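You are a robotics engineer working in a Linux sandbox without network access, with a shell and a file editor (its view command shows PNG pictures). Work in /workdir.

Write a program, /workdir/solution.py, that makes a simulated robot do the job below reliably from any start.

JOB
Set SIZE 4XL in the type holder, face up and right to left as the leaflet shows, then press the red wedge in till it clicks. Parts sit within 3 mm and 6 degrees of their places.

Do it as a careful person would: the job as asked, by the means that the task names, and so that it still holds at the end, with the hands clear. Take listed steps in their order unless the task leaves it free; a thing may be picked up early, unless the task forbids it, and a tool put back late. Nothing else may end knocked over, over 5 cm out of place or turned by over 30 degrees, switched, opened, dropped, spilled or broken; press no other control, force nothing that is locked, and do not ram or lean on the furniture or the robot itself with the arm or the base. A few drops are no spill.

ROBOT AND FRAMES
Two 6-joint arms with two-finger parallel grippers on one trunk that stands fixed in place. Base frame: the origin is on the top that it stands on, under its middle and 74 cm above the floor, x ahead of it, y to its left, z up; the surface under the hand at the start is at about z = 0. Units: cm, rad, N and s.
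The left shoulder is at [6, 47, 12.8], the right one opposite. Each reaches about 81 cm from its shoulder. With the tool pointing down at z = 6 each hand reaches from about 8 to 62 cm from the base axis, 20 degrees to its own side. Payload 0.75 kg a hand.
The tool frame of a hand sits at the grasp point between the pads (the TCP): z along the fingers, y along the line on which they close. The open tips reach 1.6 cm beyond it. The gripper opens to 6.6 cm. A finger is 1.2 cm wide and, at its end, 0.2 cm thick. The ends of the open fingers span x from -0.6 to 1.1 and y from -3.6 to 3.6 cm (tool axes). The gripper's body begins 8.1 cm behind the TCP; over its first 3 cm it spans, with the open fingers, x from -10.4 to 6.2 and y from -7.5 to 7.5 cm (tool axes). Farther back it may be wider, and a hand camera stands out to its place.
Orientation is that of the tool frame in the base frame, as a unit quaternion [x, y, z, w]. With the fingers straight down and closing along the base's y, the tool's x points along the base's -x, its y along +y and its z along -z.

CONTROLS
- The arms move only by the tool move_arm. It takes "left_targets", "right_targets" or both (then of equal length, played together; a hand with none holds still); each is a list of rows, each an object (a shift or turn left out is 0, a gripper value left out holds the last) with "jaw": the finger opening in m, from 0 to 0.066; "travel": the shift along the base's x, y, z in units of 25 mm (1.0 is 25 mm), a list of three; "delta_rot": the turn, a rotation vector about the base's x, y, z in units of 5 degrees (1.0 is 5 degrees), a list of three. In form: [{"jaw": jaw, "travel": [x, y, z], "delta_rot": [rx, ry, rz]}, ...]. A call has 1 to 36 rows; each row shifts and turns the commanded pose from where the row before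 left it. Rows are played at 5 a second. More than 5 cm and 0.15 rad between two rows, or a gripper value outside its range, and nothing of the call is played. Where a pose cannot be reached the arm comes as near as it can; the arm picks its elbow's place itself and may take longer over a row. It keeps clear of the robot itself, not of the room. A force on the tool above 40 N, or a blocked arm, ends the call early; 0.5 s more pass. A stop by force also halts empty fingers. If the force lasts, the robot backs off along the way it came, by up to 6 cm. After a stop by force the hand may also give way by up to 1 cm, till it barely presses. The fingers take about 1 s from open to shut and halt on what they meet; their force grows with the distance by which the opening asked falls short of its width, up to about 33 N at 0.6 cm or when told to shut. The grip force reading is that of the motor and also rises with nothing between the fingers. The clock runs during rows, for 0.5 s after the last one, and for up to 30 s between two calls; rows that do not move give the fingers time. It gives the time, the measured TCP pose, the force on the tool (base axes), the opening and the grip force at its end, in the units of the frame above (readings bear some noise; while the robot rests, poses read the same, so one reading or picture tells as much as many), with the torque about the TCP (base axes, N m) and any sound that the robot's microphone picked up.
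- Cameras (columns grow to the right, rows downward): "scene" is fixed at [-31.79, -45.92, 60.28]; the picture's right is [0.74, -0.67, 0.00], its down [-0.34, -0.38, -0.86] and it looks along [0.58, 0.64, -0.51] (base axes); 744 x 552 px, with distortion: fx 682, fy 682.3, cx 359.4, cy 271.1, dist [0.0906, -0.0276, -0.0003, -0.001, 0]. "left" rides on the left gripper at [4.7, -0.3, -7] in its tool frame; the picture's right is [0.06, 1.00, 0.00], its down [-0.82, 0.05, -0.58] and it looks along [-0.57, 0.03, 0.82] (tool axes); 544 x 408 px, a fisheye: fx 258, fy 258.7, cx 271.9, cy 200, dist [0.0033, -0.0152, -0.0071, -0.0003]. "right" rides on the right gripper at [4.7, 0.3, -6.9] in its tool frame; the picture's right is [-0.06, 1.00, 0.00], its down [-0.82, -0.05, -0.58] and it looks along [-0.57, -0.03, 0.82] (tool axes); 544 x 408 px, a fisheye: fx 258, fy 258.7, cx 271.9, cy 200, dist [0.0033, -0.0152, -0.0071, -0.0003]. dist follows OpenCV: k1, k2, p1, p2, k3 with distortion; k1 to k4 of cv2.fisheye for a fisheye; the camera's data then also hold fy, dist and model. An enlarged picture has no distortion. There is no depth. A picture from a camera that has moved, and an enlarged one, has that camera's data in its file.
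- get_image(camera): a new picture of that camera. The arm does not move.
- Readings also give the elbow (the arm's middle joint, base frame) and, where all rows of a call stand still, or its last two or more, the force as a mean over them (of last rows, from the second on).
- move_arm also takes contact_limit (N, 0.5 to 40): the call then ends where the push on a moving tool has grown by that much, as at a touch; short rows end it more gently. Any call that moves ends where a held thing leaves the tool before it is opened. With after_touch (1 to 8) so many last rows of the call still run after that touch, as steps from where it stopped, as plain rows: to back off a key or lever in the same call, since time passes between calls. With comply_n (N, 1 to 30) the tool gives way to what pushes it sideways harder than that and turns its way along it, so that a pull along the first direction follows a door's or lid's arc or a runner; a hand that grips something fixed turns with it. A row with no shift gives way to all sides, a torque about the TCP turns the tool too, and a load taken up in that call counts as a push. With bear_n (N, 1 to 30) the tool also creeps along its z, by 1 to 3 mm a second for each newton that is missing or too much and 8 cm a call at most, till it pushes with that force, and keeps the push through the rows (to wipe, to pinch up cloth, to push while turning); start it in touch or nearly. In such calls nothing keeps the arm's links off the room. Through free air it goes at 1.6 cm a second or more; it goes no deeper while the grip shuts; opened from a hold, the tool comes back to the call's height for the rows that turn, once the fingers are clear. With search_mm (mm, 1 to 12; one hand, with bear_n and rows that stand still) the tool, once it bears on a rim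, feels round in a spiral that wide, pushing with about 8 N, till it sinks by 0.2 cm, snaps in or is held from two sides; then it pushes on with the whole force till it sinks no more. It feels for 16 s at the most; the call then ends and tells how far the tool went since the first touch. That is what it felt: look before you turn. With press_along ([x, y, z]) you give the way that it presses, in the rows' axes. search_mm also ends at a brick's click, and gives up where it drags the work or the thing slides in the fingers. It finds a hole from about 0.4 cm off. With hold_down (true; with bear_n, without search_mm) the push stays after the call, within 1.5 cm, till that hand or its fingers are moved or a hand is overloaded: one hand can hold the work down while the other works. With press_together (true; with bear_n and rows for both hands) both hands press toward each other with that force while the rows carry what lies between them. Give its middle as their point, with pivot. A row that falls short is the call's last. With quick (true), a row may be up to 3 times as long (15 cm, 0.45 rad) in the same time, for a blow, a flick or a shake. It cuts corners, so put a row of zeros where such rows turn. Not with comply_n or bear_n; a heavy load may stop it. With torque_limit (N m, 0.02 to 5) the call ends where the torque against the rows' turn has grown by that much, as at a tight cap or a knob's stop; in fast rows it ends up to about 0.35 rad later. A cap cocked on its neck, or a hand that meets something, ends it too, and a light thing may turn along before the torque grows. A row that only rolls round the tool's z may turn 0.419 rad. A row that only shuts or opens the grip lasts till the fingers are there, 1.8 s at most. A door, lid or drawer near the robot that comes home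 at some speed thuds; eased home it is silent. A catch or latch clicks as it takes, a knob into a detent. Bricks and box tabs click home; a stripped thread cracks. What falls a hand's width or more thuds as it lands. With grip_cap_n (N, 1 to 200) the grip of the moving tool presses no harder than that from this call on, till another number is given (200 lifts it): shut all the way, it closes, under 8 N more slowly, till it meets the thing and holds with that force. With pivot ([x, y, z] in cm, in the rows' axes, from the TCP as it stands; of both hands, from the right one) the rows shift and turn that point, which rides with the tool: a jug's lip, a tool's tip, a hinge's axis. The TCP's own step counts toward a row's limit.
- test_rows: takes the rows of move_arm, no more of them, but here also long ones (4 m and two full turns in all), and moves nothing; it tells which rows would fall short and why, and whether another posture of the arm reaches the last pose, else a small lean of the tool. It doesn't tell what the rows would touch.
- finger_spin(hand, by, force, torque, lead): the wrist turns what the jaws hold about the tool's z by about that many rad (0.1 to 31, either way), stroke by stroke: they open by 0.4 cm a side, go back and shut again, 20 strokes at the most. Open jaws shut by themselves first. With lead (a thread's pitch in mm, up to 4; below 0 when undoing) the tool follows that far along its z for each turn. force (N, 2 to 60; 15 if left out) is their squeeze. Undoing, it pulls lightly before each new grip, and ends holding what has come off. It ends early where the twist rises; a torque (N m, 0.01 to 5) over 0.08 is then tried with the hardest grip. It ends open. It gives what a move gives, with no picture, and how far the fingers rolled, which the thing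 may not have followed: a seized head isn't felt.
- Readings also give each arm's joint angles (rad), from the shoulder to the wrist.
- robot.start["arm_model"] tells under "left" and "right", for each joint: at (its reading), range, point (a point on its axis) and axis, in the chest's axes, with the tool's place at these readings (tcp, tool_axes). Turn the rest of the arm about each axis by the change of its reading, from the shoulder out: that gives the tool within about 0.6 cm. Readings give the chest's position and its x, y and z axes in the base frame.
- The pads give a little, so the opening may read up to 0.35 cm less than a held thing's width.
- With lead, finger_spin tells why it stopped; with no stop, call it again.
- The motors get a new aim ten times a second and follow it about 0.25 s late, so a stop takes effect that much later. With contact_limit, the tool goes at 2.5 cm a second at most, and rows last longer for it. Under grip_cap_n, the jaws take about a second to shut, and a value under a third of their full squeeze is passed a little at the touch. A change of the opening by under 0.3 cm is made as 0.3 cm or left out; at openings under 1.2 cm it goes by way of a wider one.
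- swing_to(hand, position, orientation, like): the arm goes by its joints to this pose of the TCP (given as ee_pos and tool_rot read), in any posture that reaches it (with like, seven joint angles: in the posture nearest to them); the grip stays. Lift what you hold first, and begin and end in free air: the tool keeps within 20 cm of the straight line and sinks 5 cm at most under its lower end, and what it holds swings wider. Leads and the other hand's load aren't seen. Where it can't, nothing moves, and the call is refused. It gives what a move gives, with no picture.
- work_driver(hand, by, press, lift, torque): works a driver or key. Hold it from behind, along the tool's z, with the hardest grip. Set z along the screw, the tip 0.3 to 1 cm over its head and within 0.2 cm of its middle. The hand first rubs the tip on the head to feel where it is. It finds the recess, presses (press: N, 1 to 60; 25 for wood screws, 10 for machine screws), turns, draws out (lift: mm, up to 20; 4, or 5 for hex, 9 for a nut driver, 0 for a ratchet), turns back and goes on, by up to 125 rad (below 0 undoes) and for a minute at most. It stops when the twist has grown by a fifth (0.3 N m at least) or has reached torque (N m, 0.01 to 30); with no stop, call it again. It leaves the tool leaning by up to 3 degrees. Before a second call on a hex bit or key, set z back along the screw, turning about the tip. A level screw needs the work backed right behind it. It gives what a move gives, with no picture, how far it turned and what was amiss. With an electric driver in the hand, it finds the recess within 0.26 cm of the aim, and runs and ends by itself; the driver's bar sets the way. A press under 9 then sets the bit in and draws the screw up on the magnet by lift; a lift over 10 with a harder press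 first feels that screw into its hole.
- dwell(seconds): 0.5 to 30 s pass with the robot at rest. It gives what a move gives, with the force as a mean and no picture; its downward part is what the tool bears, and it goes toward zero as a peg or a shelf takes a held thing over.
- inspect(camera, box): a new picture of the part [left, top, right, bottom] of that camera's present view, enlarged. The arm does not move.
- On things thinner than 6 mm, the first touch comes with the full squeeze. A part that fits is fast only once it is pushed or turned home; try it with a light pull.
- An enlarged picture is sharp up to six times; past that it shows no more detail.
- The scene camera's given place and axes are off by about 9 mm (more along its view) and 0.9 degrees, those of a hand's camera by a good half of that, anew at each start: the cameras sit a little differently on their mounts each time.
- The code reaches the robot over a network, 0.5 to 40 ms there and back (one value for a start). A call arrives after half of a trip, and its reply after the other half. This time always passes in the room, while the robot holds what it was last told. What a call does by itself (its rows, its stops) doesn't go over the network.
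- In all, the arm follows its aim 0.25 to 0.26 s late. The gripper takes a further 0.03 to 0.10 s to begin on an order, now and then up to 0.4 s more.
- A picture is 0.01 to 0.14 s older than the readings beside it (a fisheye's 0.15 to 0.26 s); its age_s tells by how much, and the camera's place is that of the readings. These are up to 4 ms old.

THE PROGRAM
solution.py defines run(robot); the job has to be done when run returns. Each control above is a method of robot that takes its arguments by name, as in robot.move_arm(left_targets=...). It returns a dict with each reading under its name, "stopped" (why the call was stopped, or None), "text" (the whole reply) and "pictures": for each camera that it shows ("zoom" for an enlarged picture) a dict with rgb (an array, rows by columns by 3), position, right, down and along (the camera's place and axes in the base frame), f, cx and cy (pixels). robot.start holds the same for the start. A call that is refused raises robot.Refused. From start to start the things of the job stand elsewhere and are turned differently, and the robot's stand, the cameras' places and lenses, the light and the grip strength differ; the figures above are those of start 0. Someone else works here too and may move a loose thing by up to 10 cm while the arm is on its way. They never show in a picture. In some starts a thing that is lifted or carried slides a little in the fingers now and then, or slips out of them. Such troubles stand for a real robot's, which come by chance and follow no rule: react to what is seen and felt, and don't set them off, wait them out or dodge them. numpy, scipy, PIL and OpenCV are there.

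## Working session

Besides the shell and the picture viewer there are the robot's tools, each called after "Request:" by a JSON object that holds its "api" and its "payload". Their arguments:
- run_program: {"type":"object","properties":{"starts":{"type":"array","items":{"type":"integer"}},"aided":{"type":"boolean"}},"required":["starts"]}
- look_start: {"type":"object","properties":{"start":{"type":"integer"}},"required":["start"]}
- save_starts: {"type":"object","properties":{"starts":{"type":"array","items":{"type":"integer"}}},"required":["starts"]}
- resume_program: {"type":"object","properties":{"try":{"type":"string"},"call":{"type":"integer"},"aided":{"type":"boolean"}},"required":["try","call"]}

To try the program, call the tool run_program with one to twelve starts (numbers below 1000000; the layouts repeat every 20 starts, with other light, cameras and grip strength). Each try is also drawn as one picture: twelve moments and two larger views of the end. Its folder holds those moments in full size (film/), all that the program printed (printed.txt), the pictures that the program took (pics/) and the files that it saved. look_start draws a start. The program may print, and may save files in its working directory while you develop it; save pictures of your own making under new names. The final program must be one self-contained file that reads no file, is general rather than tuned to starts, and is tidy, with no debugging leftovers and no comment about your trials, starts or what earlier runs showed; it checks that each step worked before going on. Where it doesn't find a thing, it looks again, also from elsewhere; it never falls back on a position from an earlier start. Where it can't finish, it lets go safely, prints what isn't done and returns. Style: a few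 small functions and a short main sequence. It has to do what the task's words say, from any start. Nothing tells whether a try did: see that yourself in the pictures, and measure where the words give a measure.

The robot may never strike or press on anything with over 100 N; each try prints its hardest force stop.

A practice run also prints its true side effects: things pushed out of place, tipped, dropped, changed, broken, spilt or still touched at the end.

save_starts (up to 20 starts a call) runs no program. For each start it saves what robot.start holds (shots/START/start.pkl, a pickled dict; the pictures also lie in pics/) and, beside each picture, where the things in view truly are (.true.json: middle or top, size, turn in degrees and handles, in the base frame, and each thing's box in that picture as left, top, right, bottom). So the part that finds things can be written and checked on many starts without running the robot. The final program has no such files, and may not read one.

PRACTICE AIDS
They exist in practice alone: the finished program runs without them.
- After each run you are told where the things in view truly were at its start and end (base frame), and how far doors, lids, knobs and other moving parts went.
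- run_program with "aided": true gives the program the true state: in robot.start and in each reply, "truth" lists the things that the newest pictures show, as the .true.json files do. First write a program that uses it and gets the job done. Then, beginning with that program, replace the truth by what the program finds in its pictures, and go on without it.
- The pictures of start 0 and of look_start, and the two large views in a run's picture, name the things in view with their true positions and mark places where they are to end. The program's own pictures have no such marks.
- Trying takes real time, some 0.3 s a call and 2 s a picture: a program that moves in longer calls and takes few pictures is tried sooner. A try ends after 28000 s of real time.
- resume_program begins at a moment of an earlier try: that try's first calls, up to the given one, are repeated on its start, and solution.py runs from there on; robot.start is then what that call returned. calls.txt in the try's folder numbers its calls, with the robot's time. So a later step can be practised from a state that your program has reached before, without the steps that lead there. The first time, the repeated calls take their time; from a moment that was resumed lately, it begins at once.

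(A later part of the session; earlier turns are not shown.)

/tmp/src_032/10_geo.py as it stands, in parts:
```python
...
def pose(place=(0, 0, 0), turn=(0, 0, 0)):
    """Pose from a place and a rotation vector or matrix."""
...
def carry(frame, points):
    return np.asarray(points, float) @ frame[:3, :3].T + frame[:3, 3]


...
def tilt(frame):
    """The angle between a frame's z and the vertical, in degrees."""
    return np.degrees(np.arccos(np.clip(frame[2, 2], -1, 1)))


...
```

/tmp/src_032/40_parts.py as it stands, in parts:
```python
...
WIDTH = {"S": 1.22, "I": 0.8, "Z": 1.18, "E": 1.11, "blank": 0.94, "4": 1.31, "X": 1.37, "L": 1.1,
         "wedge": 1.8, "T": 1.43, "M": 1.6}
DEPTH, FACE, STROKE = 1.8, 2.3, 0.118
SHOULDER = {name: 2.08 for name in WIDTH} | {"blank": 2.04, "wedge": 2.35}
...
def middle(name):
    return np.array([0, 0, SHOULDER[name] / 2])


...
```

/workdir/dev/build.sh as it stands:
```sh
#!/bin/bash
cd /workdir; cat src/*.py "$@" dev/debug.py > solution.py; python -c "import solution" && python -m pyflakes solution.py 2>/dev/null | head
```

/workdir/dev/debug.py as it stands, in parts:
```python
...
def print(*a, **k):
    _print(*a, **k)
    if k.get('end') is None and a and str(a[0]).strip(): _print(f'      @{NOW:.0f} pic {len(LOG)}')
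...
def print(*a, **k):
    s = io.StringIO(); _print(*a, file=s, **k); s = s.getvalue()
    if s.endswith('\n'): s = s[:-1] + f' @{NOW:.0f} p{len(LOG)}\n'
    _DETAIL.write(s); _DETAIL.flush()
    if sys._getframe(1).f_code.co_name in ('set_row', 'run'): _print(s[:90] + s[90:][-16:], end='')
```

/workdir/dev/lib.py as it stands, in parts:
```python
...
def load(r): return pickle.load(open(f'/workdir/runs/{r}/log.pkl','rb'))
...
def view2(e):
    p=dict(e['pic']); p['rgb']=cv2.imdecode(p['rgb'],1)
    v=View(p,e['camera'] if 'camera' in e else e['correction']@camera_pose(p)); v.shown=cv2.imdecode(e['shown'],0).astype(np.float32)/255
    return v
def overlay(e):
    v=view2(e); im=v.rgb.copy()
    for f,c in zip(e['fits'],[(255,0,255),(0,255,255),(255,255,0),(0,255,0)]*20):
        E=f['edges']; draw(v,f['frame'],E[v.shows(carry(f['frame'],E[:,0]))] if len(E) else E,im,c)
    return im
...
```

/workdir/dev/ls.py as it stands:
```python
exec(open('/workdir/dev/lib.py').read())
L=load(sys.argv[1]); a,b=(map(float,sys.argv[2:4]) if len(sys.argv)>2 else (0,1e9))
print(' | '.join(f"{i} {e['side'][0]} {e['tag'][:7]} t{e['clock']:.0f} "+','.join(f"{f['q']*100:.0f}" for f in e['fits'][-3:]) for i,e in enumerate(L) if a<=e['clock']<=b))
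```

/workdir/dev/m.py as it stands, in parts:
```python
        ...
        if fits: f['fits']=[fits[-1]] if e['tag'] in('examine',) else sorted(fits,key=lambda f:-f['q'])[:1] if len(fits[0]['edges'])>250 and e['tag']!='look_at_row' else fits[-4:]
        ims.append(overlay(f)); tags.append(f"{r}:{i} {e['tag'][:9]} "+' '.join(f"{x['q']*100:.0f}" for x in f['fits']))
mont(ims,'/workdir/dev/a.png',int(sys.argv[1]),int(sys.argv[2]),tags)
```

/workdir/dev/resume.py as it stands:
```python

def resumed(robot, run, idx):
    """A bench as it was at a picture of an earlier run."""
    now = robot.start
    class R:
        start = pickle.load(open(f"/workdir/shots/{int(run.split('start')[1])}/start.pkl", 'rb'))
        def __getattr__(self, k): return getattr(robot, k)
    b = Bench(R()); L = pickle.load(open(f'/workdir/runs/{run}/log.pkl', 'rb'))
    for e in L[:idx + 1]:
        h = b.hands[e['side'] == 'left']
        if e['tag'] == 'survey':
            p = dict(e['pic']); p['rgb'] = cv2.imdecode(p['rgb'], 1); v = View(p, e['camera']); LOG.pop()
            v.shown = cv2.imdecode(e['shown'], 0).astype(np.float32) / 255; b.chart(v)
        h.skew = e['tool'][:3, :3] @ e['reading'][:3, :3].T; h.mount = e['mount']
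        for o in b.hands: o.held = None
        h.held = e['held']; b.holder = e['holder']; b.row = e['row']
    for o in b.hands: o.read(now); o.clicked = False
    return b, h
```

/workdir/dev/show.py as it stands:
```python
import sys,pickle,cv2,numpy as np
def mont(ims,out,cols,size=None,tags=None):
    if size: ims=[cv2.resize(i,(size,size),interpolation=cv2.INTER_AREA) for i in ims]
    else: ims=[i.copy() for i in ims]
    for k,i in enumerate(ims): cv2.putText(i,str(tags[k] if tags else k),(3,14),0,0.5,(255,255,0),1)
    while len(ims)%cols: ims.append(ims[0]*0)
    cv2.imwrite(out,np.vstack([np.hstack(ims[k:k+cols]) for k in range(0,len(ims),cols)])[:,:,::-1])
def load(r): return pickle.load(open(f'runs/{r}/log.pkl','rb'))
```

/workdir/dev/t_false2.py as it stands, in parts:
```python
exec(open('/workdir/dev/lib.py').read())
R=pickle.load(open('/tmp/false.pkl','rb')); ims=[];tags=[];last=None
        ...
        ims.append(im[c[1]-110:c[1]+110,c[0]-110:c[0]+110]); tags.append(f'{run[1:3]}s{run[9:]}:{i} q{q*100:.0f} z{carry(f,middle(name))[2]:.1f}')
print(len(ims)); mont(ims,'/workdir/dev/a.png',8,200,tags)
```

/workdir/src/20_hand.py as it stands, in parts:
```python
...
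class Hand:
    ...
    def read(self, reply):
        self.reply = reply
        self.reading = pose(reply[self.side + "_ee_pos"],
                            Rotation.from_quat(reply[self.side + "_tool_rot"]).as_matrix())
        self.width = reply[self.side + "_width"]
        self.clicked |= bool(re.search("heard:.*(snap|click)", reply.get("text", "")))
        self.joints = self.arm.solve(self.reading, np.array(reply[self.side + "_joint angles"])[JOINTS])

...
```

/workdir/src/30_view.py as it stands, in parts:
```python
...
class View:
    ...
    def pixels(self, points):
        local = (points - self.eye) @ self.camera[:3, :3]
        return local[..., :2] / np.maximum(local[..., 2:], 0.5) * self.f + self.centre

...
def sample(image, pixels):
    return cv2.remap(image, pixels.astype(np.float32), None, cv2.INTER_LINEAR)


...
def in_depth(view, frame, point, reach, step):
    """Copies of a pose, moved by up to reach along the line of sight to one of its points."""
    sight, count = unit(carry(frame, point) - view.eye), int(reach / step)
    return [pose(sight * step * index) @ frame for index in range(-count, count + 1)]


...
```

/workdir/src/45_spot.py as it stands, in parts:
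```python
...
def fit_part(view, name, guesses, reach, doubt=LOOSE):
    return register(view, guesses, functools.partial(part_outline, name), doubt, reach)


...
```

Request:
{"api": "resume_program", "payload": {"try": "032_start33", "call": 467}}

```text
start 33: the program ran to its end; ended at 823 s after 56 calls; force stops 0; side effects: none; picture: runs/037_start33/film.png
truly, at the start (base frame, cm): letter s type middle [21.7, -32.4, 1.2], turned 73.0 degrees; letter i type middle [29.2, 12.9, 1.2], turned 78.0 degrees; letter z type middle [11.8, -16.4, 1.2], turned 35.0 degrees; letter e type middle [31.8, 25.4, 1.2], turned 70.0 degrees; blank type middle [34.5, 20.0, 1.0], turned 19.0 degrees; figure four type middle [22.9, -25.2, 1.2], turned -12.0 degrees; letter x type middle [18.7, 31.0, 1.2], turned -28.0 degrees; letter l type middle [7.8, -20.1, 1.2], turned 148.0 degrees; locking wedge middle [12.0, 1.3, 2.0], turned -172.0 degrees; type leaflet middle [50.4, 6.6, 13.3], turned -97.0 degrees; type stick middle [28.3, 24.2, 0.9], turned -103.0 degrees; letter m type middle [18.0, 20.5, 2.4], turned -90.0 degrees; letter t type middle [27.5, -18.3, 2.4], turned -90.0 degrees; type stick middle [18.0, 20.5, 0.9], turned -90.0 degrees; sample label middle [34.0, -1.0, 0.1], turned -87.0 degrees; type stick middle [27.5, -22.5, 0.9], turned -90.0 degrees
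truly, at the end (base frame, cm): letter s type middle [23.5, -5.9, 5.8], turned -90.0 degrees; letter i type middle [23.5, -4.9, 5.8], turned -90.0 degrees; letter z type middle [23.5, -3.9, 5.8], turned -90.0 degrees; letter e type middle [23.5, -2.7, 5.8], turned -90.0 degrees; blank type middle [23.5, -1.7, 5.6], turned -90.0 degrees; figure four type middle [23.5, -0.5, 5.8], turned -90.0 degrees; letter x type middle [23.5, 0.8, 5.8], turned -89.0 degrees; letter l type middle [23.5, 2.1, 5.8], turned -90.0 degrees; locking wedge middle [23.5, 3.7, 6.6], turned 90.0 degrees; letter m type middle [18.0, 20.5, 2.4], turned -90.0 degrees; type stick middle [28.3, 24.1, 0.9], turned -102.0 degrees; type stick middle [18.0, -22.5, 0.9], turned -90.0 degrees; type stick middle [27.5, -22.5, 0.9], turned -90.0 degrees; lower die middle [27.0, -50.3, 3.7], turned -90.0 degrees; type stick middle [18.0, 20.5, 0.9], turned -90.0 degrees; letter t type middle [27.5, -18.3, 2.4], turned -90.0 degrees
 miss [ 0.14 -0.09 -0.06]
wedge left steps 0 tip [-0.    0.11  1.63] z [-0.    0.01 -1.  ] cam 1.0 H0.98 s83 s75 [-0.05 -0.    0.2 ] down [-0.04 -0.09  0.13] slid [-0.02 -0.1   0.16] down [-0.01 -0.09  0.16] pressed True [ 0.03 -0.19 -0.02] H0.98 S99 -0.03 I100 -0.04 Z99 -0.03 E100 -0.01 497 0.01 X100 0.04 L96 0.05 w95 -0.01 @814 p15
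```

```bash
cd /workdir; bash dev/build.sh
```

```text
(no output)
```

Request:
{"api": "run_program", "payload": {"starts": [32,28,25,35,36,20]}}

```text
start 32: the program ran to its end; ended at 719 s after 468 calls; force stops 0; side effects: none; picture: runs/038_start32/film.png
truly, at the start (base frame, cm): letter s type middle [32.8, -25.7, 1.2], turned -168.0 degrees; letter i type middle [41.1, 21.7, 1.2], turned -42.0 degrees; letter z type middle [22.2, -7.6, 1.2], turned -109.0 degrees; letter e type middle [45.1, 34.3, 1.2], turned -33.0 degrees; blank type middle [44.0, 25.1, 1.0], turned 146.0 degrees; figure four type middle [32.8, -18.1, 1.2], turned 56.0 degrees; letter x type middle [27.1, 34.0, 1.2], turned -102.0 degrees; letter l type middle [18.5, -18.0, 1.2], turned -62.0 degrees; locking wedge middle [25.4, 11.9, 2.0], turned -77.0 degrees; letter m type middle [28.0, 25.5, 2.4], turned -90.0 degrees; letter t type middle [37.5, -13.3, 2.4], turned -90.0 degrees; type stick middle [37.5, 25.5, 0.9], turned -90.0 degrees; type stick middle [28.0, 25.5, 0.9], turned -90.0 degrees; type stick middle [37.5, -17.5, 0.9], turned -90.0 degrees; type stick middle [28.0, -17.5, 0.9], turned -90.0 degrees; sample label middle [44.0, 4.0, 0.1], turned -87.0 degrees
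truly, at the end (base frame, cm): letter s type middle [33.5, -0.9, 5.8], turned -90.0 degrees; letter i type middle [33.5, 0.1, 5.8], turned 90.0 degrees; letter z type middle [33.5, 1.1, 5.8], turned -90.0 degrees; letter e type middle [33.5, 2.3, 5.8], turned -90.0 degrees; blank type middle [33.5, 3.3, 5.6], turned 90.0 degrees; figure four type middle [33.5, 4.4, 5.8], turned -90.0 degrees; letter x type middle [33.5, 5.8, 5.8], turned 90.0 degrees; letter l type middle [33.5, 7.0, 5.8], turned -90.0 degrees; locking wedge middle [33.5, 8.6, 6.6], turned -90.0 degrees; letter m type middle [28.0, 25.5, 2.4], turned -90.0 degrees; type stick middle [28.0, 25.5, 0.9], turned -90.0 degrees; lower die middle [37.0, -45.3, 3.7], turned -90.0 degrees; edge guide middle [27.2, -48.0, 1.0], turned 0.0 degrees; type stick middle [37.5, 25.5, 0.9], turned -90.0 degrees; type stick middle [28.0, -17.5, 0.9], turned -90.0 degrees; parts block middle [37.0, -49.8, 1.8], turned -90.0 degrees
The row is set and the wedge has clicked. @719 p136

start 28: the program ran to its end; ended at 1044 s after 659 calls; force stops 0; side effects: none; picture: runs/038_start28/film.png
truly, at the start (base frame, cm): letter s type middle [32.8, -23.5, 1.2], turned -141.0 degrees; letter i type middle [32.8, 19.4, 0.9], turned -98.0 degrees; letter z type middle [28.8, -3.8, 1.2], turned -74.0 degrees; letter e type middle [33.3, 37.2, 1.2], turned -116.0 degrees; blank type middle [32.8, 31.8, 1.0], turned 141.0 degrees; figure four type middle [35.4, -17.6, 2.4], turned 91.0 degrees; letter x type middle [20.2, 28.6, 1.2], turned 9.0 degrees; letter l type middle [21.1, -12.3, 1.2], turned 142.0 degrees; locking wedge middle [27.0, 19.6, 2.0], turned -34.0 degrees; letter t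 type middle [36.7, -8.3, 2.4], turned -98.0 degrees; type stick middle [28.0, -12.5, 0.9], turned -90.0 degrees; type stick middle [37.5, 30.5, 0.9], turned -90.0 degrees; type stick middle [36.1, -12.4, 0.9], turned -98.0 degrees; sample label middle [44.0, 9.0, 0.1], turned -87.0 degrees; letter m type middle [19.6, 20.7, 2.4], turned -112.0 degrees; type stick middle [19.6, 20.7, 0.9], turned -112.0 degrees
truly, at the end (base frame, cm): letter s type middle [33.5, 4.1, 5.8], turned -90.0 degrees; letter i type middle [33.5, 5.1, 5.8], turned -90.0 degrees; letter z type middle [33.5, 6.1, 5.8], turned 90.0 degrees; letter e type middle [33.5, 7.3, 5.8], turned -90.0 degrees; blank type middle [33.5, 8.3, 5.6], turned -90.0 degrees; figure four type middle [33.5, 9.4, 5.8], turned -90.0 degrees; letter x type middle [33.5, 10.8, 5.8], turned -90.0 degrees; letter l type middle [33.5, 12.1, 5.8], turned -90.0 degrees; locking wedge middle [33.5, 13.7, 6.6], turned -90.0 degrees; letter m type middle [19.7, 20.7, 2.4], turned -112.0 degrees; press ram middle [37.0, -44.8, 5.8], turned -90.0 degrees; lower die middle [37.0, -40.3, 3.7], turned -90.0 degrees; edge guide middle [27.2, -43.0, 1.0], turned 0.0 degrees; type stick middle [19.7, 20.7, 0.9], turned -112.0 degrees; type stick middle [37.5, 30.5, 0.9], turned -90.0 degrees; thumb nut middle [27.0, -50.5, 1.2], turned -90.0 degrees
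The row is set and the wedge has clicked. @1044 p194

start 25: the program ran to its end; ended at 1237 s after 820 calls; force stops 0; side effects: none; picture: runs/038_start25/film.png
truly, at the start (base frame, cm): letter s type middle [37.0, -34.2, 1.2], turned -56.0 degrees; letter i type middle [30.4, 6.4, 1.2], turned 95.0 degrees; letter z type middle [15.3, -12.0, 1.2], turned -131.0 degrees; letter e type middle [33.0, 22.1, 1.2], turned 122.0 degrees; blank type middle [30.2, 18.1, 0.5], turned -159.0 degrees; figure four type middle [35.0, -29.2, 1.2], turned -108.0 degrees; letter x type middle [21.8, 26.5, 1.2], turned 43.0 degrees; letter l type middle [22.9, -27.2, 1.2], turned -156.0 degrees; locking wedge middle [20.8, 2.6, 2.0], turned 81.0 degrees; type leaflet middle [48.3, 4.6, 13.3], turned -92.0 degrees; type stick middle [25.9, 15.6, 0.9], turned -73.0 degrees; letter m type middle [18.0, 15.5, 2.4], turned -90.0 degrees; sample label middle [34.0, -6.0, 0.1], turned -87.0 degrees; type stick middle [18.0, 15.5, 0.9], turned -90.0 degrees; letter t type middle [27.5, -23.3, 2.4], turned -90.0 degrees; type stick middle [14.7, -19.8, 0.9], turned -81.0 degrees
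truly, at the end (base frame, cm): letter s type middle [23.5, -10.9, 5.8], turned -90.0 degrees; letter i type middle [23.5, -9.9, 5.8], turned 90.0 degrees; letter z type middle [23.5, -8.9, 5.8], turned 90.0 degrees; letter e type middle [23.5, -7.7, 5.8], turned -90.0 degrees; blank type middle [23.5, -6.7, 5.6], turned -90.0 degrees; figure four type middle [23.5, -5.6, 5.8], turned -90.0 degrees; letter x type middle [28.5, 33.4, 1.2], turned 113.0 degrees; letter l type middle [22.9, -27.2, 1.2], turned -156.0 degrees; locking wedge middle [20.8, 2.6, 2.0], turned 81.0 degrees; letter t type middle [27.5, -23.3, 2.4], turned -90.0 degrees; type stick middle [27.5, -27.5, 0.9], turned -90.0 degrees; letter m type middle [18.0, 15.4, 2.4], turned -90.0 degrees; type stick middle [14.5, -19.8, 0.9], turned -79.0 degrees; type stick middle [25.9, 15.6, 0.9], turned -73.0 degrees; type stick middle [17.9, 15.2, 0.9], turned -90.0 degrees; lower die middle [27.0, -55.3, 3.7], turned -90.0 degrees
X: stopped in row 5 (left hand): the held thing left the tool; the commanded pose is now td one @660 p122
X: the fingers could not be brought over it @797 p147
X: the fingers could not be brought over it @848 p155
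X: the fingers could not be brought over it @888 p163
X: the fingers could not be brought over it @924 p171
X: the fingers could not be brought over it @966 p179
X: the fingers could not be brought over it @1005 p187
X: it is not where it was @1046 p195
X: the fingers could not be brought over it @1088 p203
X: stopped in row 5 (left hand): the held thing left the tool; the commanded pose is now t one @1166 p216
Stopped: too many tries with X @1224 p226
Not seen in place: X, L, wedge @1237 p226

start 35: the program ran to its end; ended at 940 s after 602 calls; force stops 0; side effects: none; picture: runs/038_start35/film.png
truly, at the start (base frame, cm): letter s type middle [22.6, -27.7, 1.2], turned 59.0 degrees; letter i type middle [32.8, 18.6, 1.2], turned -115.0 degrees; letter z type middle [16.7, -13.5, 1.2], turned -13.0 degrees; letter e type middle [20.6, 32.2, 1.2], turned -172.0 degrees; blank type middle [31.4, 23.5, 1.0], turned -16.0 degrees; figure four type middle [36.0, -19.9, 1.2], turned -106.0 degrees; letter x type middle [10.5, 27.8, 1.2], turned 156.0 degrees; letter l type middle [6.2, -17.9, 2.5], turned 97.0 degrees; locking wedge middle [9.5, 11.8, 2.0], turned 64.0 degrees; sample label middle [34.0, -1.0, 0.1], turned -87.0 degrees; type leaflet middle [48.5, 8.2, 13.3], turned -90.0 degrees; letter t type middle [27.5, -18.3, 2.4], turned -90.0 degrees; type stick middle [27.5, 20.5, 0.9], turned -90.0 degrees; type stick middle [27.5, -22.5, 0.9], turned -90.0 degrees; letter m type middle [11.2, 22.0, 2.4], turned -117.0 degrees; type stick middle [11.2, 22.0, 0.9], turned -117.0 degrees
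truly, at the end (base frame, cm): letter s type middle [23.5, -5.9, 5.8], turned -90.0 degrees; letter i type middle [23.5, -4.9, 5.8], turned 90.0 degrees; letter z type middle [23.5, -3.9, 5.8], turned -90.0 degrees; letter e type middle [23.5, -2.7, 5.8], turned -90.0 degrees; blank type middle [23.5, -1.7, 5.6], turned 90.0 degrees; figure four type middle [23.5, -0.6, 5.8], turned -91.0 degrees; letter x type middle [23.5, 0.8, 5.8], turned 89.0 degrees; letter l type middle [23.5, 2.1, 5.8], turned -90.0 degrees; locking wedge middle [23.5, 3.7, 6.6], turned 90.0 degrees; lower die middle [27.0, -50.3, 3.7], turned -90.0 degrees; type stick middle [27.6, -22.5, 0.9], turned -89.0 degrees; letter m type middle [11.2, 22.0, 2.4], turned -117.0 degrees; letter t type middle [27.5, -18.3, 2.4], turned -89.0 degrees; type stick middle [27.5, 20.5, 0.9], turned -90.0 degrees; type stick middle [17.9, -20.0, 0.9], turned -69.0 degrees; press ram middle [27.0, -54.8, 5.8], turned -90.0 degrees
S: stopped in row 5 (right hand): the held thing left the tool; the commanded pose is now ed one @122 p24
L: it is not where it was @702 p132
The row is set and the wedge has clicked. @940 p171

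start 36: the program ran to its end; ended at 1276 s after 831 calls; force stops 0; side effects: type t was pushed out of place; picture: runs/038_start36/film.png
truly, at the start (base frame, cm): letter s type middle [28.8, -30.2, 1.2], turned 31.0 degrees; letter i type middle [34.5, 10.9, 1.2], turned 93.0 degrees; letter z type middle [14.9, -11.1, 1.2], turned 48.0 degrees; letter e type middle [28.1, 30.7, 1.2], turned -113.0 degrees; blank type middle [23.0, 19.9, 1.0], turned 83.0 degrees; figure four type middle [32.2, -22.2, 1.2], turned 173.0 degrees; letter x type middle [17.7, 28.6, 1.2], turned -13.0 degrees; letter l type middle [11.5, -25.0, 1.2], turned 110.0 degrees; locking wedge middle [14.9, 2.1, 2.0], turned -60.0 degrees; type stick middle [32.3, 17.6, 0.9], turned -100.0 degrees; letter m type middle [18.0, 20.5, 2.4], turned -90.0 degrees; type stick middle [18.0, 20.5, 0.9], turned -90.0 degrees; letter t type middle [27.5, -18.3, 2.4], turned -90.0 degrees; type leaflet middle [48.7, -9.9, 13.3], turned -92.0 degrees; sample label middle [34.0, -1.0, 0.1], turned -87.0 degrees; type stick middle [27.5, -22.5, 0.9], turned -90.0 degrees
truly, at the end (base frame, cm): letter s type middle [23.5, -5.9, 5.8], turned -90.0 degrees; letter i type middle [23.5, -4.9, 5.8], turned -90.0 degrees; letter z type middle [23.5, -3.9, 5.8], turned -90.0 degrees; letter e type middle [23.5, -2.7, 5.8], turned -90.0 degrees; blank type middle [23.5, -1.7, 5.6], turned -90.0 degrees; figure four type middle [23.5, -0.6, 5.8], turned -89.0 degrees; letter x type middle [23.5, 0.8, 5.8], turned 91.0 degrees; letter l type middle [23.5, 2.0, 5.8], turned -90.0 degrees; locking wedge middle [23.5, 3.7, 6.6], turned 90.0 degrees; letter m type middle [18.0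, 20.5, 2.4], turned -90.0 degrees; letter t type middle [31.4, -39.5, 1.2], turned -131.0 degrees; type stick middle [18.0, 20.5, 0.9], turned -90.0 degrees; type stick middle [18.0, -22.5, 0.9], turned -90.0 degrees; type stick middle [27.4, -22.6, 0.9], turned -90.0 degrees; lower die middle [27.0, -50.3, 3.7], turned -90.0 degrees; press ram middle [27.0, -54.8, 5.8], turned -90.0 degrees
4: stopped in row 5 (right hand): the held thing left the tool; the commanded pose is now ed one @464 p88
4: stopped in row 5 (right hand): the held thing left the tool; the commanded pose is now d one @563 p109
X: it is not where it was @1014 p195
The row is set and the wedge has clicked. @1276 p239

start 20: the program ran to its end; ended at 947 s after 587 calls; force stops 0; side effects: none; picture: runs/038_start20/film.png
truly, at the start (base frame, cm): letter s type middle [33.0, -24.3, 1.2], turned -104.0 degrees; letter i type middle [42.0, 26.6, 1.2], turned -101.0 degrees; letter z type middle [18.9, -9.3, 1.2], turned 29.0 degrees; letter e type middle [39.5, 36.1, 1.2], turned 9.0 degrees; blank type middle [39.4, 30.0, 1.0], turned 103.0 degrees; figure four type middle [37.5, -11.5, 1.2], turned 95.0 degrees; letter x type middle [17.9, 35.4, 2.4], turned -108.0 degrees; letter l type middle [28.7, -14.0, 1.2], turned -75.0 degrees; locking wedge middle [15.7, 9.7, 2.0], turned -42.0 degrees; letter t type middle [32.5, -8.3, 2.4], turned -90.0 degrees; type stick middle [32.5, -12.5, 0.9], turned -90.0 degrees; type stick middle [23.0, -12.5, 0.9], turned -90.0 degrees; sample label middle [39.0, 9.0, 0.1], turned -87.0 degrees; type leaflet middle [56.7, 10.0, 13.3], turned -89.0 degrees; type stick middle [32.5, 30.5, 0.9], turned -90.0 degrees; letter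 m type middle [16.6, 31.4, 2.4], turned -108.0 degrees
truly, at the end (base frame, cm): letter s type middle [28.5, 4.1, 5.8], turned -90.0 degrees; letter i type middle [28.5, 5.1, 5.8], turned 90.0 degrees; letter z type middle [28.5, 6.1, 5.8], turned 90.0 degrees; letter e type middle [28.5, 7.3, 5.8], turned -90.0 degrees; blank type middle [28.5, 8.3, 5.6], turned 90.0 degrees; figure four type middle [28.5, 9.4, 5.8], turned -90.0 degrees; letter x type middle [28.5, 10.8, 5.8], turned 90.0 degrees; letter l type middle [28.5, 12.0, 5.8], turned -90.0 degrees; locking wedge middle [28.5, 13.7, 6.6], turned 90.0 degrees; letter m type middle [16.6, 31.4, 2.4], turned -107.0 degrees; press ram middle [32.0, -44.8, 5.8], turned -90.0 degrees; lower die middle [32.0, -40.3, 3.7], turned -90.0 degrees; type stick middle [16.6, 31.4, 0.9], turned -107.0 degrees; edge guide middle [22.2, -43.0, 1.0], turned 0.0 degrees; type stick middle [32.5, 30.5, 0.9], turned -90.0 degrees; parts block middle [32.0, -44.8, 1.8], turned -90.0 degrees
blank: stopped in row 26 (left hand): the held thing left the tool; the commanded pose is ed one @516 p91
The row is set and the wedge has clicked. @947 p169
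```

```bash
cd /workdir; export OMP_NUM_THREADS=1; python dev/ls.py 038_start25 640 1240; sed -n '13,60p' runs/038_start25/detail.txt | cut -c1-200 | tail -28
```

```text
117 l measure t646 99 | 118 l measure t650 94 | 119 l measure t653 92 | 120 l measure t654 92 | 121 l measure t657 94 | 122 l examine t666 93,74,89 | 123 l examine t669 70,71,75 | 124 l examine t669  | 125 l measure t677 90 | 126 l measure t680 92 | 127 l measure t681 87 | 128 l measure t684 81 | 129 l survey t690  | 130 l measure t700 84 | 131 l examine t716 100,82,89 | 132 l examine t716  | 133 l measure t725 87 | 134 l measure t727 69,82,68 | 135 l measure t729 67,69,82 | 136 l measure t732 70,83 | 137 l survey t741  | 138 l measure t750 82 | 139 l examine t773 95,87,93 | 140 l examine t773  | 141 l measure t782 92 | 142 l measure t785 73,81,63 | 143 l measure t787 68,67,87 | 144 l measure t790 61,79,80 | 145 l measure t795 83,78,95 | 146 l measure t797 66,68,81 | 147 l examine t812 97,80,98 | 148 l examine t812  | 149 l measure t823 89 | 150 l measure t829 77,74,88 | 151 l measure t832 48,54,82 | 152 l measure t841 73,82,86 | 153 l measure t846 72,73,82 | 154 l measure t848 68,73,81 | 155 l examine t861 100,84,89 | 156 l examine t861  | 157 l measure t871 89 | 158 l measure t873 75,74,90 | 159 l measure t876 79,69,70 | 160 l measure t879 65,68,93 | 161 l measure t886 65,85,80 | 162 l measure t888 67,71,85 | 163 l examine t902 96,81,94 | 164 l examine t902  | 165 l measure t911 91 | 166 l measure t913 74,74,90 | 167 l measure t916 51,80,86 | 168 l measure t919 69,67,85 | 169 l measure t921 73,77,90 | 170 l measure t924 66,85 | 171 l examine t938 94,89,94 | 172 l examine t938  | 173 l measure t949 91 | 174 l measure t951 72,81,63 | 175 l measure t954 59,72,79 | 176 l measure t956 60,71,86 | 177 l measure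 t963 71,82,70 | 178 l measure t966 71,68,85 | 179 l examine t979 95,85,92 | 180 l examine t979  | 181 l measure t989 91 | 182 l measure t991 71,72,89 | 183 l measure t994 68,85 | 184 l measure t998 86 | 185 l measure t1003 68,77,88 | 186 l measure t1005 58,60,80 | 187 l examine t1018 96,82,95 | 188 l examine t1018  | 189 l measure t1028 95 | 190 l measure t1032 73,86 | 191 l measure t1034 64,60,54 | 192 l measure t1037 59,64,69 | 193 l measure t1039 58,58,65 | 194 l measure t1046 55,57,58 | 195 l examine t1059 97,81,96 | 196 l examine t1059  | 197 l measure t1069 92 | 198 l measure t1073 71,72,89 | 199 l measure t1076 82,84,84 | 200 l measure t1079 70,90 | 201 l measure t1085 67,70,89 | 202 l measure t1088 60,64,52 | 203 l examine t1101 98,85,97 | 204 l examine t1101  | 205 l measure t1111 98 | 206 l measure t1116 92 | 207 l measure t1117 85,86 | 208 l measure t1121 97 | 209 l survey t1126  | 210 l measure t1130 98 | 211 l examine t1146 92,81,93 | 212 l examine t1146  | 213 l measure t1156 48,88 | 214 l measure t1161 74,79,75 | 215 l measure t1163 69,69,76 | 216 l examine t1177 82,84,86 | 217 l survey t1180  | 218 l examine t1182 93,87,92 | 219 l examine t1182  | 220 l measure t1188 89 | 221 l measure t1191 81,84,80 | 222 l measure t1193 65,71,79 | 223 l measure t1196 75,75 | 224 l survey t1203  | 225 l measure t1210 74,76
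 miss [-0.01 -0.12 -0.1 ]
blank left steps 0 tip [-0.01  0.05  1.43] z [ 0.   -0.18 -0.98] cam 1.0 H0.77 s79 s75 [ 0.03  0.06 -0.13] down [ 0.04  0.83 -0.22] slid [ 0.08  0.12 -0.26] down [ 0.06  0.09 -0.25] H0.89 S95 -0.05 I1
 miss [-0.06 -0.11  0.  ]
4 right steps 0 tip [0.01 0.22 1.35] z [-0.01 -0.   -1.  ] cam 1.0 H0.92 s71 s70 [-0.1  -0.03  0.06] down [0.04 1.44 0.16] slid [0.11 0.1  0.15] down [0.11 0.08 0.15] H0.97 S99 -0.01 I100 -0.02 Z99 -0
 miss [-0.11  0.01 -0.01]
X left steps 0 tip [-0.01  0.08  1.28] z [ 0.   -0.17 -0.99] cam 1.0X: stopped in row 5 (left hand): the held thing left the tool; the commanded pose is now the measured one @660 p122
 miss [-0.05 -0.02 -0.12]
X left steps 2 tip [0.24 0.01 1.01] z [-1.   -0.   -0.03] cam 0.0 put down @714 p131
 miss [-0.16  0.07 -0.07]
X left steps 2 tip [-0.29 -0.01  1.12] z [ 0.9  -0.   -0.44] cam -0.0 put down @764 p139
X: the fingers could not be brought over it @797 p147
X: the fingers could not be brought over it @848 p155
X: the fingers could not be brought over it @888 p163
X: the fingers could not be brought over it @924 p171
X: the fingers could not be brought over it @966 p179
X: the fingers could not be brought over it @1005 p187
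X: it is not where it was @1046 p195
X: the fingers could not be brought over it @1088 p203
 miss [-0.11  0.04 -0.05]
X left steps 2 tip [-0.22  0.01  0.99] z [ 1.   -0.    0.04] cam 0.0 put down @1144 p211
 miss [ 0.04 -0.03 -0.1 ]X: stopped in row 5 (left hand): the held thing left the tool; the commanded pose is now the measured one @1166 p216
 miss [ 0.06 -0.03 -0.1 ]
X left steps 1 tip [0.15 0.   1.13] z [-0.8 -0.  -0.6] cam 0.0 put down @1224 p226
Stopped: too many tries with X @1224 p226
Not seen in place: X, L, wedge @1237 p226
```

```bash
cd /workdir; export OMP_NUM_THREADS=1; cat > dev/mb.py <<'E'
exec(open('/workdir/dev/lib.py').read())
# mb.py cols size run:idx,idx ...   (the fit with the best merit-like score only)
ims=[];tags=[]
for a in sys.argv[3:]:
    r,ii=a.split(':'); L=load(r.replace('s','_start'))
    for i in map(int,ii.split(',')):
        e=L[i]; f=dict(e); fits=e['fits'][-3:]
        f['fits']=sorted(fits,key=lambda f:-(f['q']-.5)*len(f['edges']))[:1]
        ims.append(overlay(f)); tags.append(f"{r}:{i} {e['tag'][:9]} "+' '.join(f"{x['q']*100:.0f} t{tilt(x['frame']):.0f}" for x in f['fits']))
mont(ims,'/workdir/dev/a.png',int(sys.argv[1]),int(sys.argv[2]),tags)
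E
python dev/mb.py 4 400 038s25:122,124,128,131,134,136,139,141,142,143,144,145,146,211,215,223
```

```text
(no output)
```

View /workdir/dev/a.png

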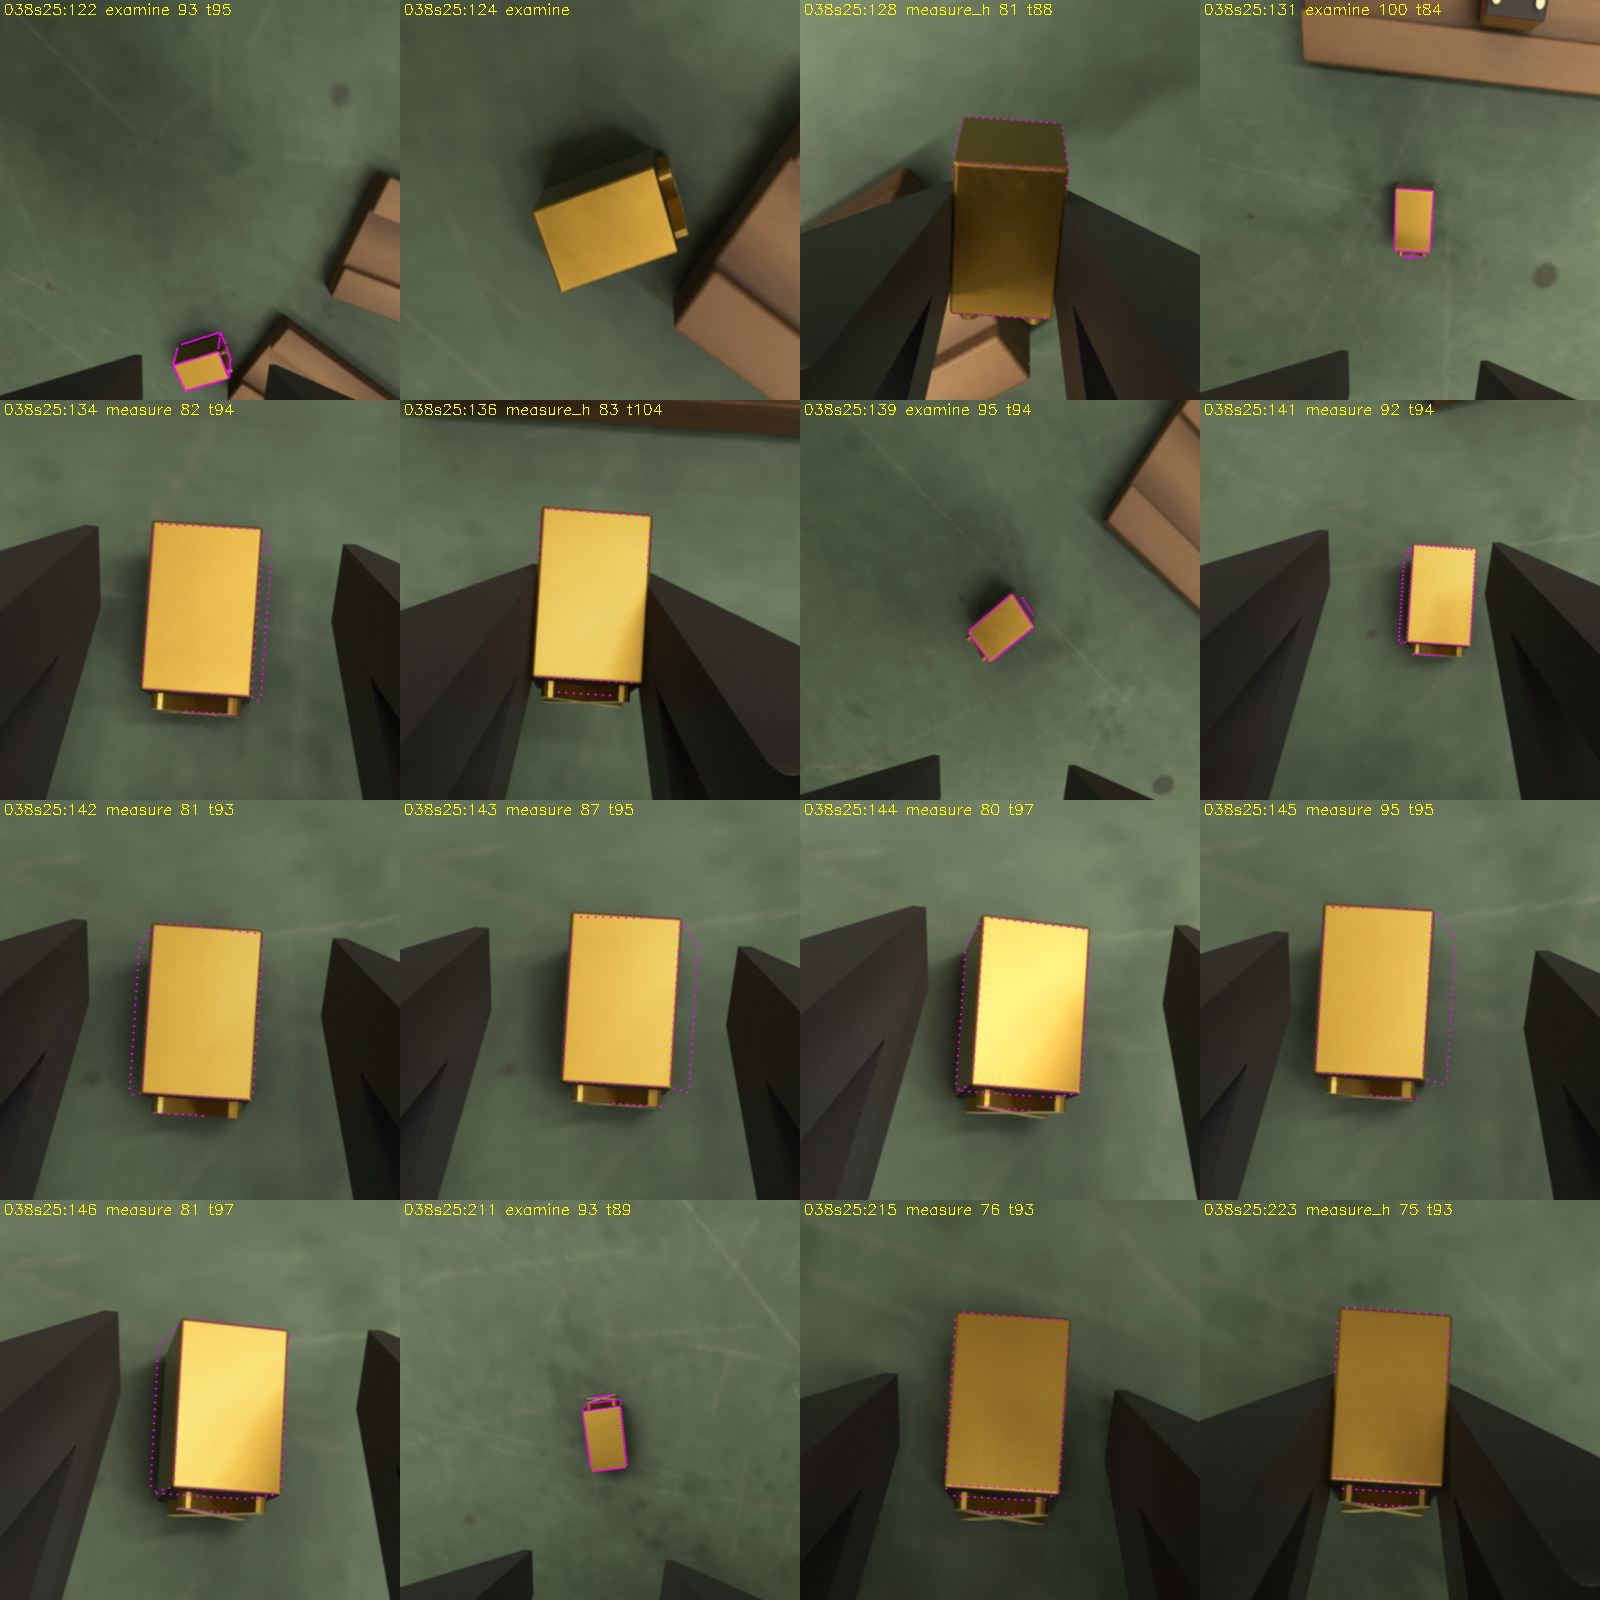

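```bash
cd /workdir; export OMP_NUM_THREADS=1; cat > dev/t_dims.py <<'E'
exec(open('/workdir/dev/lib.py').read())
from scipy.optimize import least_squares
def rect(v,name,frame):
    """Top face redrawn flat: 100 px a cm."""
    up=np.argmax(np.abs(frame[2,:3])); sg=np.sign(frame[2,up]); size=np.array([DEPTH,WIDTH[name],SHOULDER[name]])/2
    a,b=np.mgrid[-160:160,-125:125]/100
    P=np.zeros(a.shape+(3,)); P[...,2]=a; P[...,1-up]=b; P[...,up]=sg*size[up]
    return sample(v.rgb,v.pixels(carry(frame,P+middle(name))))
ims=[];tags=[]
for run,name,ii in (('038_start25','X',(133,134,135,142,143,145,206,214,221)),('030_start8','I',(36,37,45,46,53))):
    L=load(run)
    for i in ii:
        e=L[i]; v=view2(e); f=e['fits'][0]['guess']; 
        best=max(e['fits'],key=lambda f:f['q'])['frame']
        fl=best@pose(middle(name)); st=np.argmax(np.abs(fl[2,:3])); t=np.cross(fl[:3,st],(0,0,np.sign(fl[2,st])))
        fl=pose(fl[:3,3],pose(turn=t/np.linalg.norm(t)*np.arcsin(np.linalg.norm(t)))[:3,:3]@fl[:3,:3])@pose(-middle(name))
        d=np.where(np.arange(3)==st,.1,.004)
        m=fit_part(v,name,in_depth(v,fl,middle(name),.6,.2),.4,np.r_[1,1,1,d])
        im=rect(v,name,m.frame).copy()
        w=WIDTH[name] if st==0 else DEPTH
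        for z in(-1.04,1.04,1.26): cv2.line(im,(0,int(160+100*z)),(250,int(160+100*z)),(255,0,255),1)
        for y in(-w/2,w/2): cv2.line(im,(int(125+100*y),0),(int(125+100*y),320),(255,0,255),1)
        ims.append(cv2.copyMakeBorder(im,0,0,35,35,0)); tags.append(f'{i} {m.share:.2f}')
mont(ims,'/workdir/dev/a.png',5,320,tags)
E
python dev/t_dims.py; python - <<'E'
import json,glob
for t in json.load(open('/workdir/shots/33/pics/000_scene.true.json'))[:40] if isinstance(json.load(open('/workdir/shots/33/pics/000_scene.true.json')),list) else json.load(open('/workdir/shots/33/pics/000_scene.true.json')).values():
    print(str(t)[:200]) if 'letter x' in str(t) or 'letter i' in str(t) else None
E
```

```text
[{'name': 'letter s type', 'centre': [21.7, -32.4, 1.2], 'size': [1.2, 1.8, 2.3], 'yaw': 73.0, 'tilt': 0, 'foot_top_z': [0.0, 2.3], 'box': [647, 464, 674, 493]}, {'name': 'letter i type', 'centre': [2
```

View /workdir/dev/a.png

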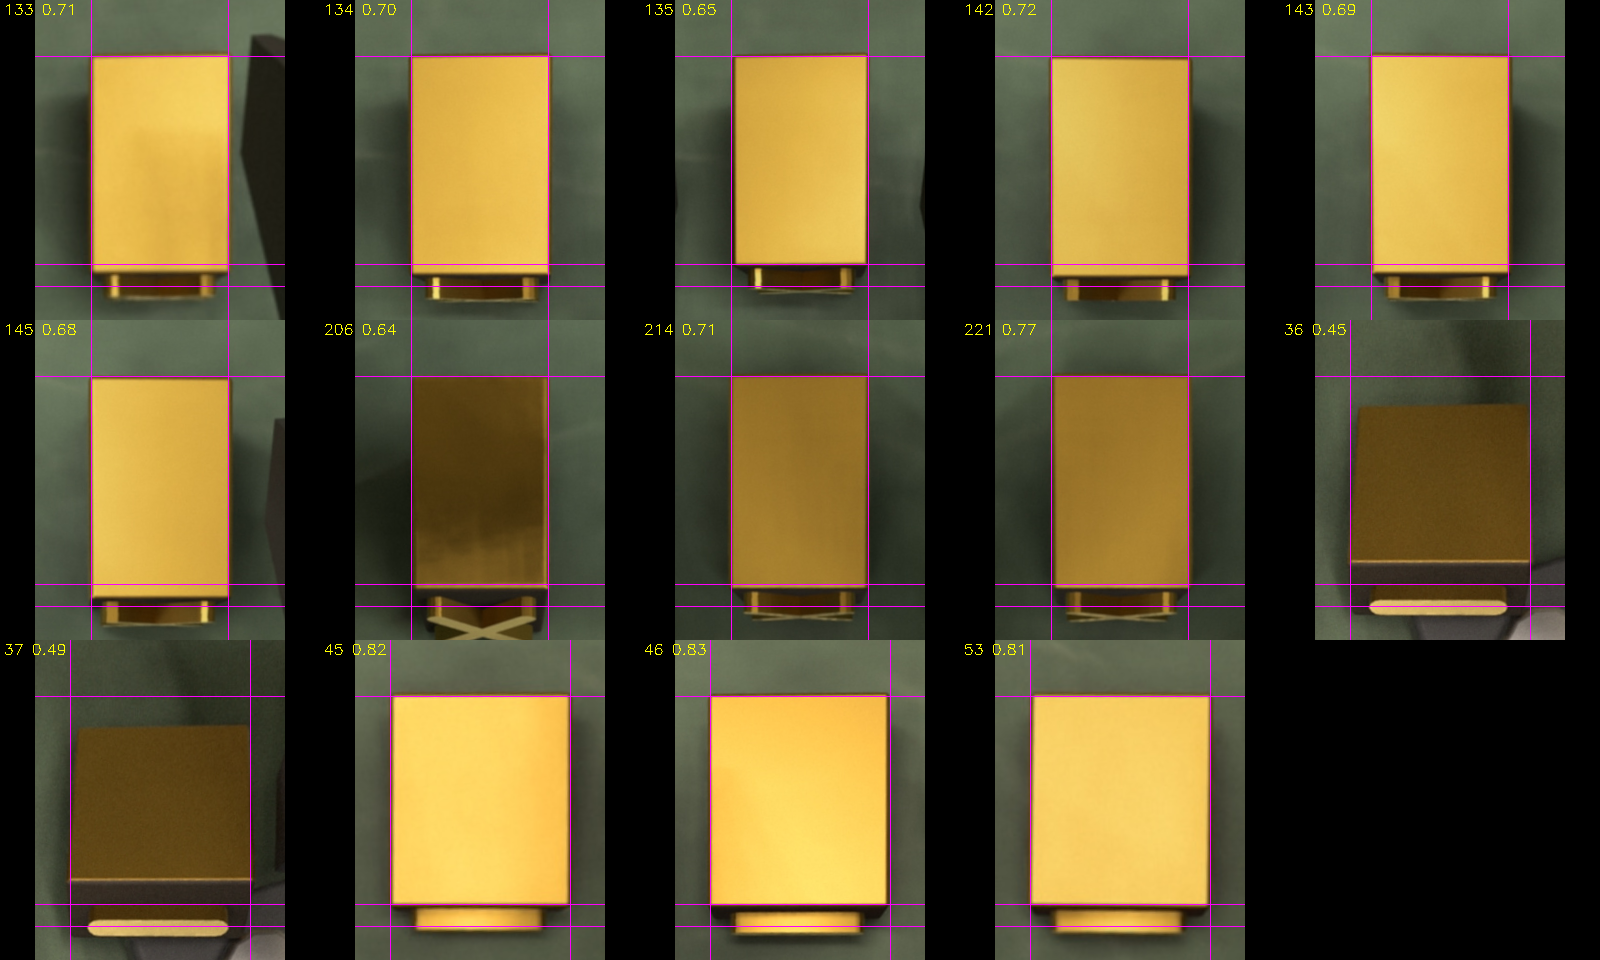

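```bash
cd /workdir; export OMP_NUM_THREADS=1; python dev/ls.py 038_start36 440 960; sed -n '11,30p' runs/038_start36/detail.txt | cut -c1-160
```

```text
82 r examine t448 98 | 83 r examine t448 97,52 | 84 r measure t452 98 | 85 r measure t456 93 | 86 r measure t458 79,79,79 | 87 r measure t462 94 | 88 r examine t472  | 89 r survey t474  | 90 r survey t477  | 91 r examine t480 71,69,90 | 92 r examine t480  | 93 r measure t483 80,81,82 | 94 r measure t486 85 | 95 r measure t488 84,85,84 | 96 r measure t491 47,90 | 97 r survey t499  | 98 r measure t502 89 | 99 r examine t518 72,73,86 | 100 r examine t518  | 101 r measure t532 85,89 | 102 r measure t535 73,67,72 | 103 r measure t537 86 | 104 r measure t540 81,82,83 | 105 r measure t542 76,78,81 | 106 r measure t545 80 | 107 r survey t554  | 108 r measure t562 84 | 109 r examine t576  | 110 r survey t578  | 111 r survey t579  | 112 r survey t582  | 113 r survey t587  | 114 r examine t589 84,90,85 | 115 r survey t593  | 116 r survey t598  | 117 r examine t602 89,84,90 | 118 r examine t602  | 119 r measure t614 79,88 | 120 r measure t618 71,70,82 | 121 r measure t620 74,75,75 | 122 r measure t624 69,69,69 | 123 r measure t626 67,67,67 | 124 r measure t630 70,70 | 125 r survey t636  | 126 r measure t643 58,67,67 | 127 r examine t665  | 128 r survey t667  | 129 r survey t669  | 130 r survey t672  | 131 r survey t678  | 132 r survey t683  | 133 r survey t687  | 134 r examine t691  | 135 r survey t697  | 136 r survey t704  | 137 r survey t710  | 138 l survey t719  | 139 l survey t723  | 140 l survey t729  | 141 l survey t733  | 142 l survey t738  | 143 l survey t744  | 144 l survey t747  | 145 l survey t748  | 146 l survey t752  | 147 l survey t757  | 148 l survey t762  | 149 l survey t767  | 150 l survey t772  | 151 l survey t776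  | 152 r survey t787  | 153 r examine t792  | 154 r survey t795  | 155 r survey t801  | 156 r survey t806  | 157 r survey t810  | 158 r survey t815  | 159 r survey t821  | 160 r survey t824  | 161 r examine t828 98,81,99 | 162 r examine t828  | 163 r measure t833 99 | 164 r measure t838 90 | 165 r measure t839 95 | 166 r measure t842 96 | 167 r survey t851  | 168 r measure t860 51,94 | 169 r examine t876 98,82,98 | 170 r examine t876  | 171 r measure t886 95 | 172 r measure t889 84,87 | 173 r measure t890 85 | 174 r measure t894 60,78 | 175 r survey t903  | 176 r measure t914 50,67 | 177 r examine t935 81,82,81 | 178 r examine t935 70,41 | 179 r measure t940 93 | 180 r measure t945 91 | 181 r measure t946 92 | 182 r measure t949 90
 miss [-0.01  0.01 -0.01]
4 right steps 0 tip [-0.01  0.11  1.35] z [ 0.    0.18 -0.98] cam -1.04: stopped in row 5 (right hand): the held thing left the tool; the commanded pose is now 
 miss [-0.33  0.24 -0.05]
4 right steps 2 tip [-0.01 -0.12  0.79] z [-0.   -1.    0.01] cam 0.0 put down @516 p99
 miss [-0.02  0.25 -0.13]
4 right steps 1 tip [-0.01  0.16  1.11] z [ 0.   -0.79 -0.61] cam 1.04: stopped in row 5 (right hand): the held thing left the tool; the commanded pose is now t
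 miss [ 0.02  0.11 -0.06]
4 right steps 1 tip [0.57 0.   1.25] z [-0.78 -0.   -0.63] cam 0.0 put down @658 p127
 miss [ 0.1   0.12 -0.06]
4 right steps 2 tip [-0.21  0.01  0.95] z [0.98 0.   0.19] cam 0.0 put down @874 p169
 miss [ 0.1  -0.06  0.25]
4 right steps 1 tip [-0.05 -0.    1.12] z [ 0.74  0.   -0.68] cam 0.0 put down @928 p177
 miss [ 0.02  0.   -0.16]
4 right steps 0 tip [-0.01 -0.02  1.56] z [ 0.   -0.18 -0.98] cam -1.0 H0.92 s71 s86 [ 0.05 -0.19 -0.54] s85 [-0.09 -0.02 -0.11] down [-0.    0.83 -0.07] slid [
X: it is not where it was @1014 p195
 miss [ 0.03 -0.09  0.05]
X left steps 0 tip [-0.01  0.12  1.24] z [ 0.    0.18 -0.98] cam 1.0 H0.99 s77 s60 [-0.04  0.02 -0.14] down [ 0.07  0.86 -0.3 ] slid [ 0.2   0.19 -0.29] down [ 
 miss [-0.02  0.04 -0.09]
L right steps 0 tip [-0.    0.11  1.43] z [ 0.    0.01 -1.  ] cam -1.0 H0.96 s81 s88 [-0.   -0.07  0.08] down [-0.04  0.79 -0.01] slid [-0.06  0.1   0.03] down 
 miss [0.14 0.24 0.16]
```

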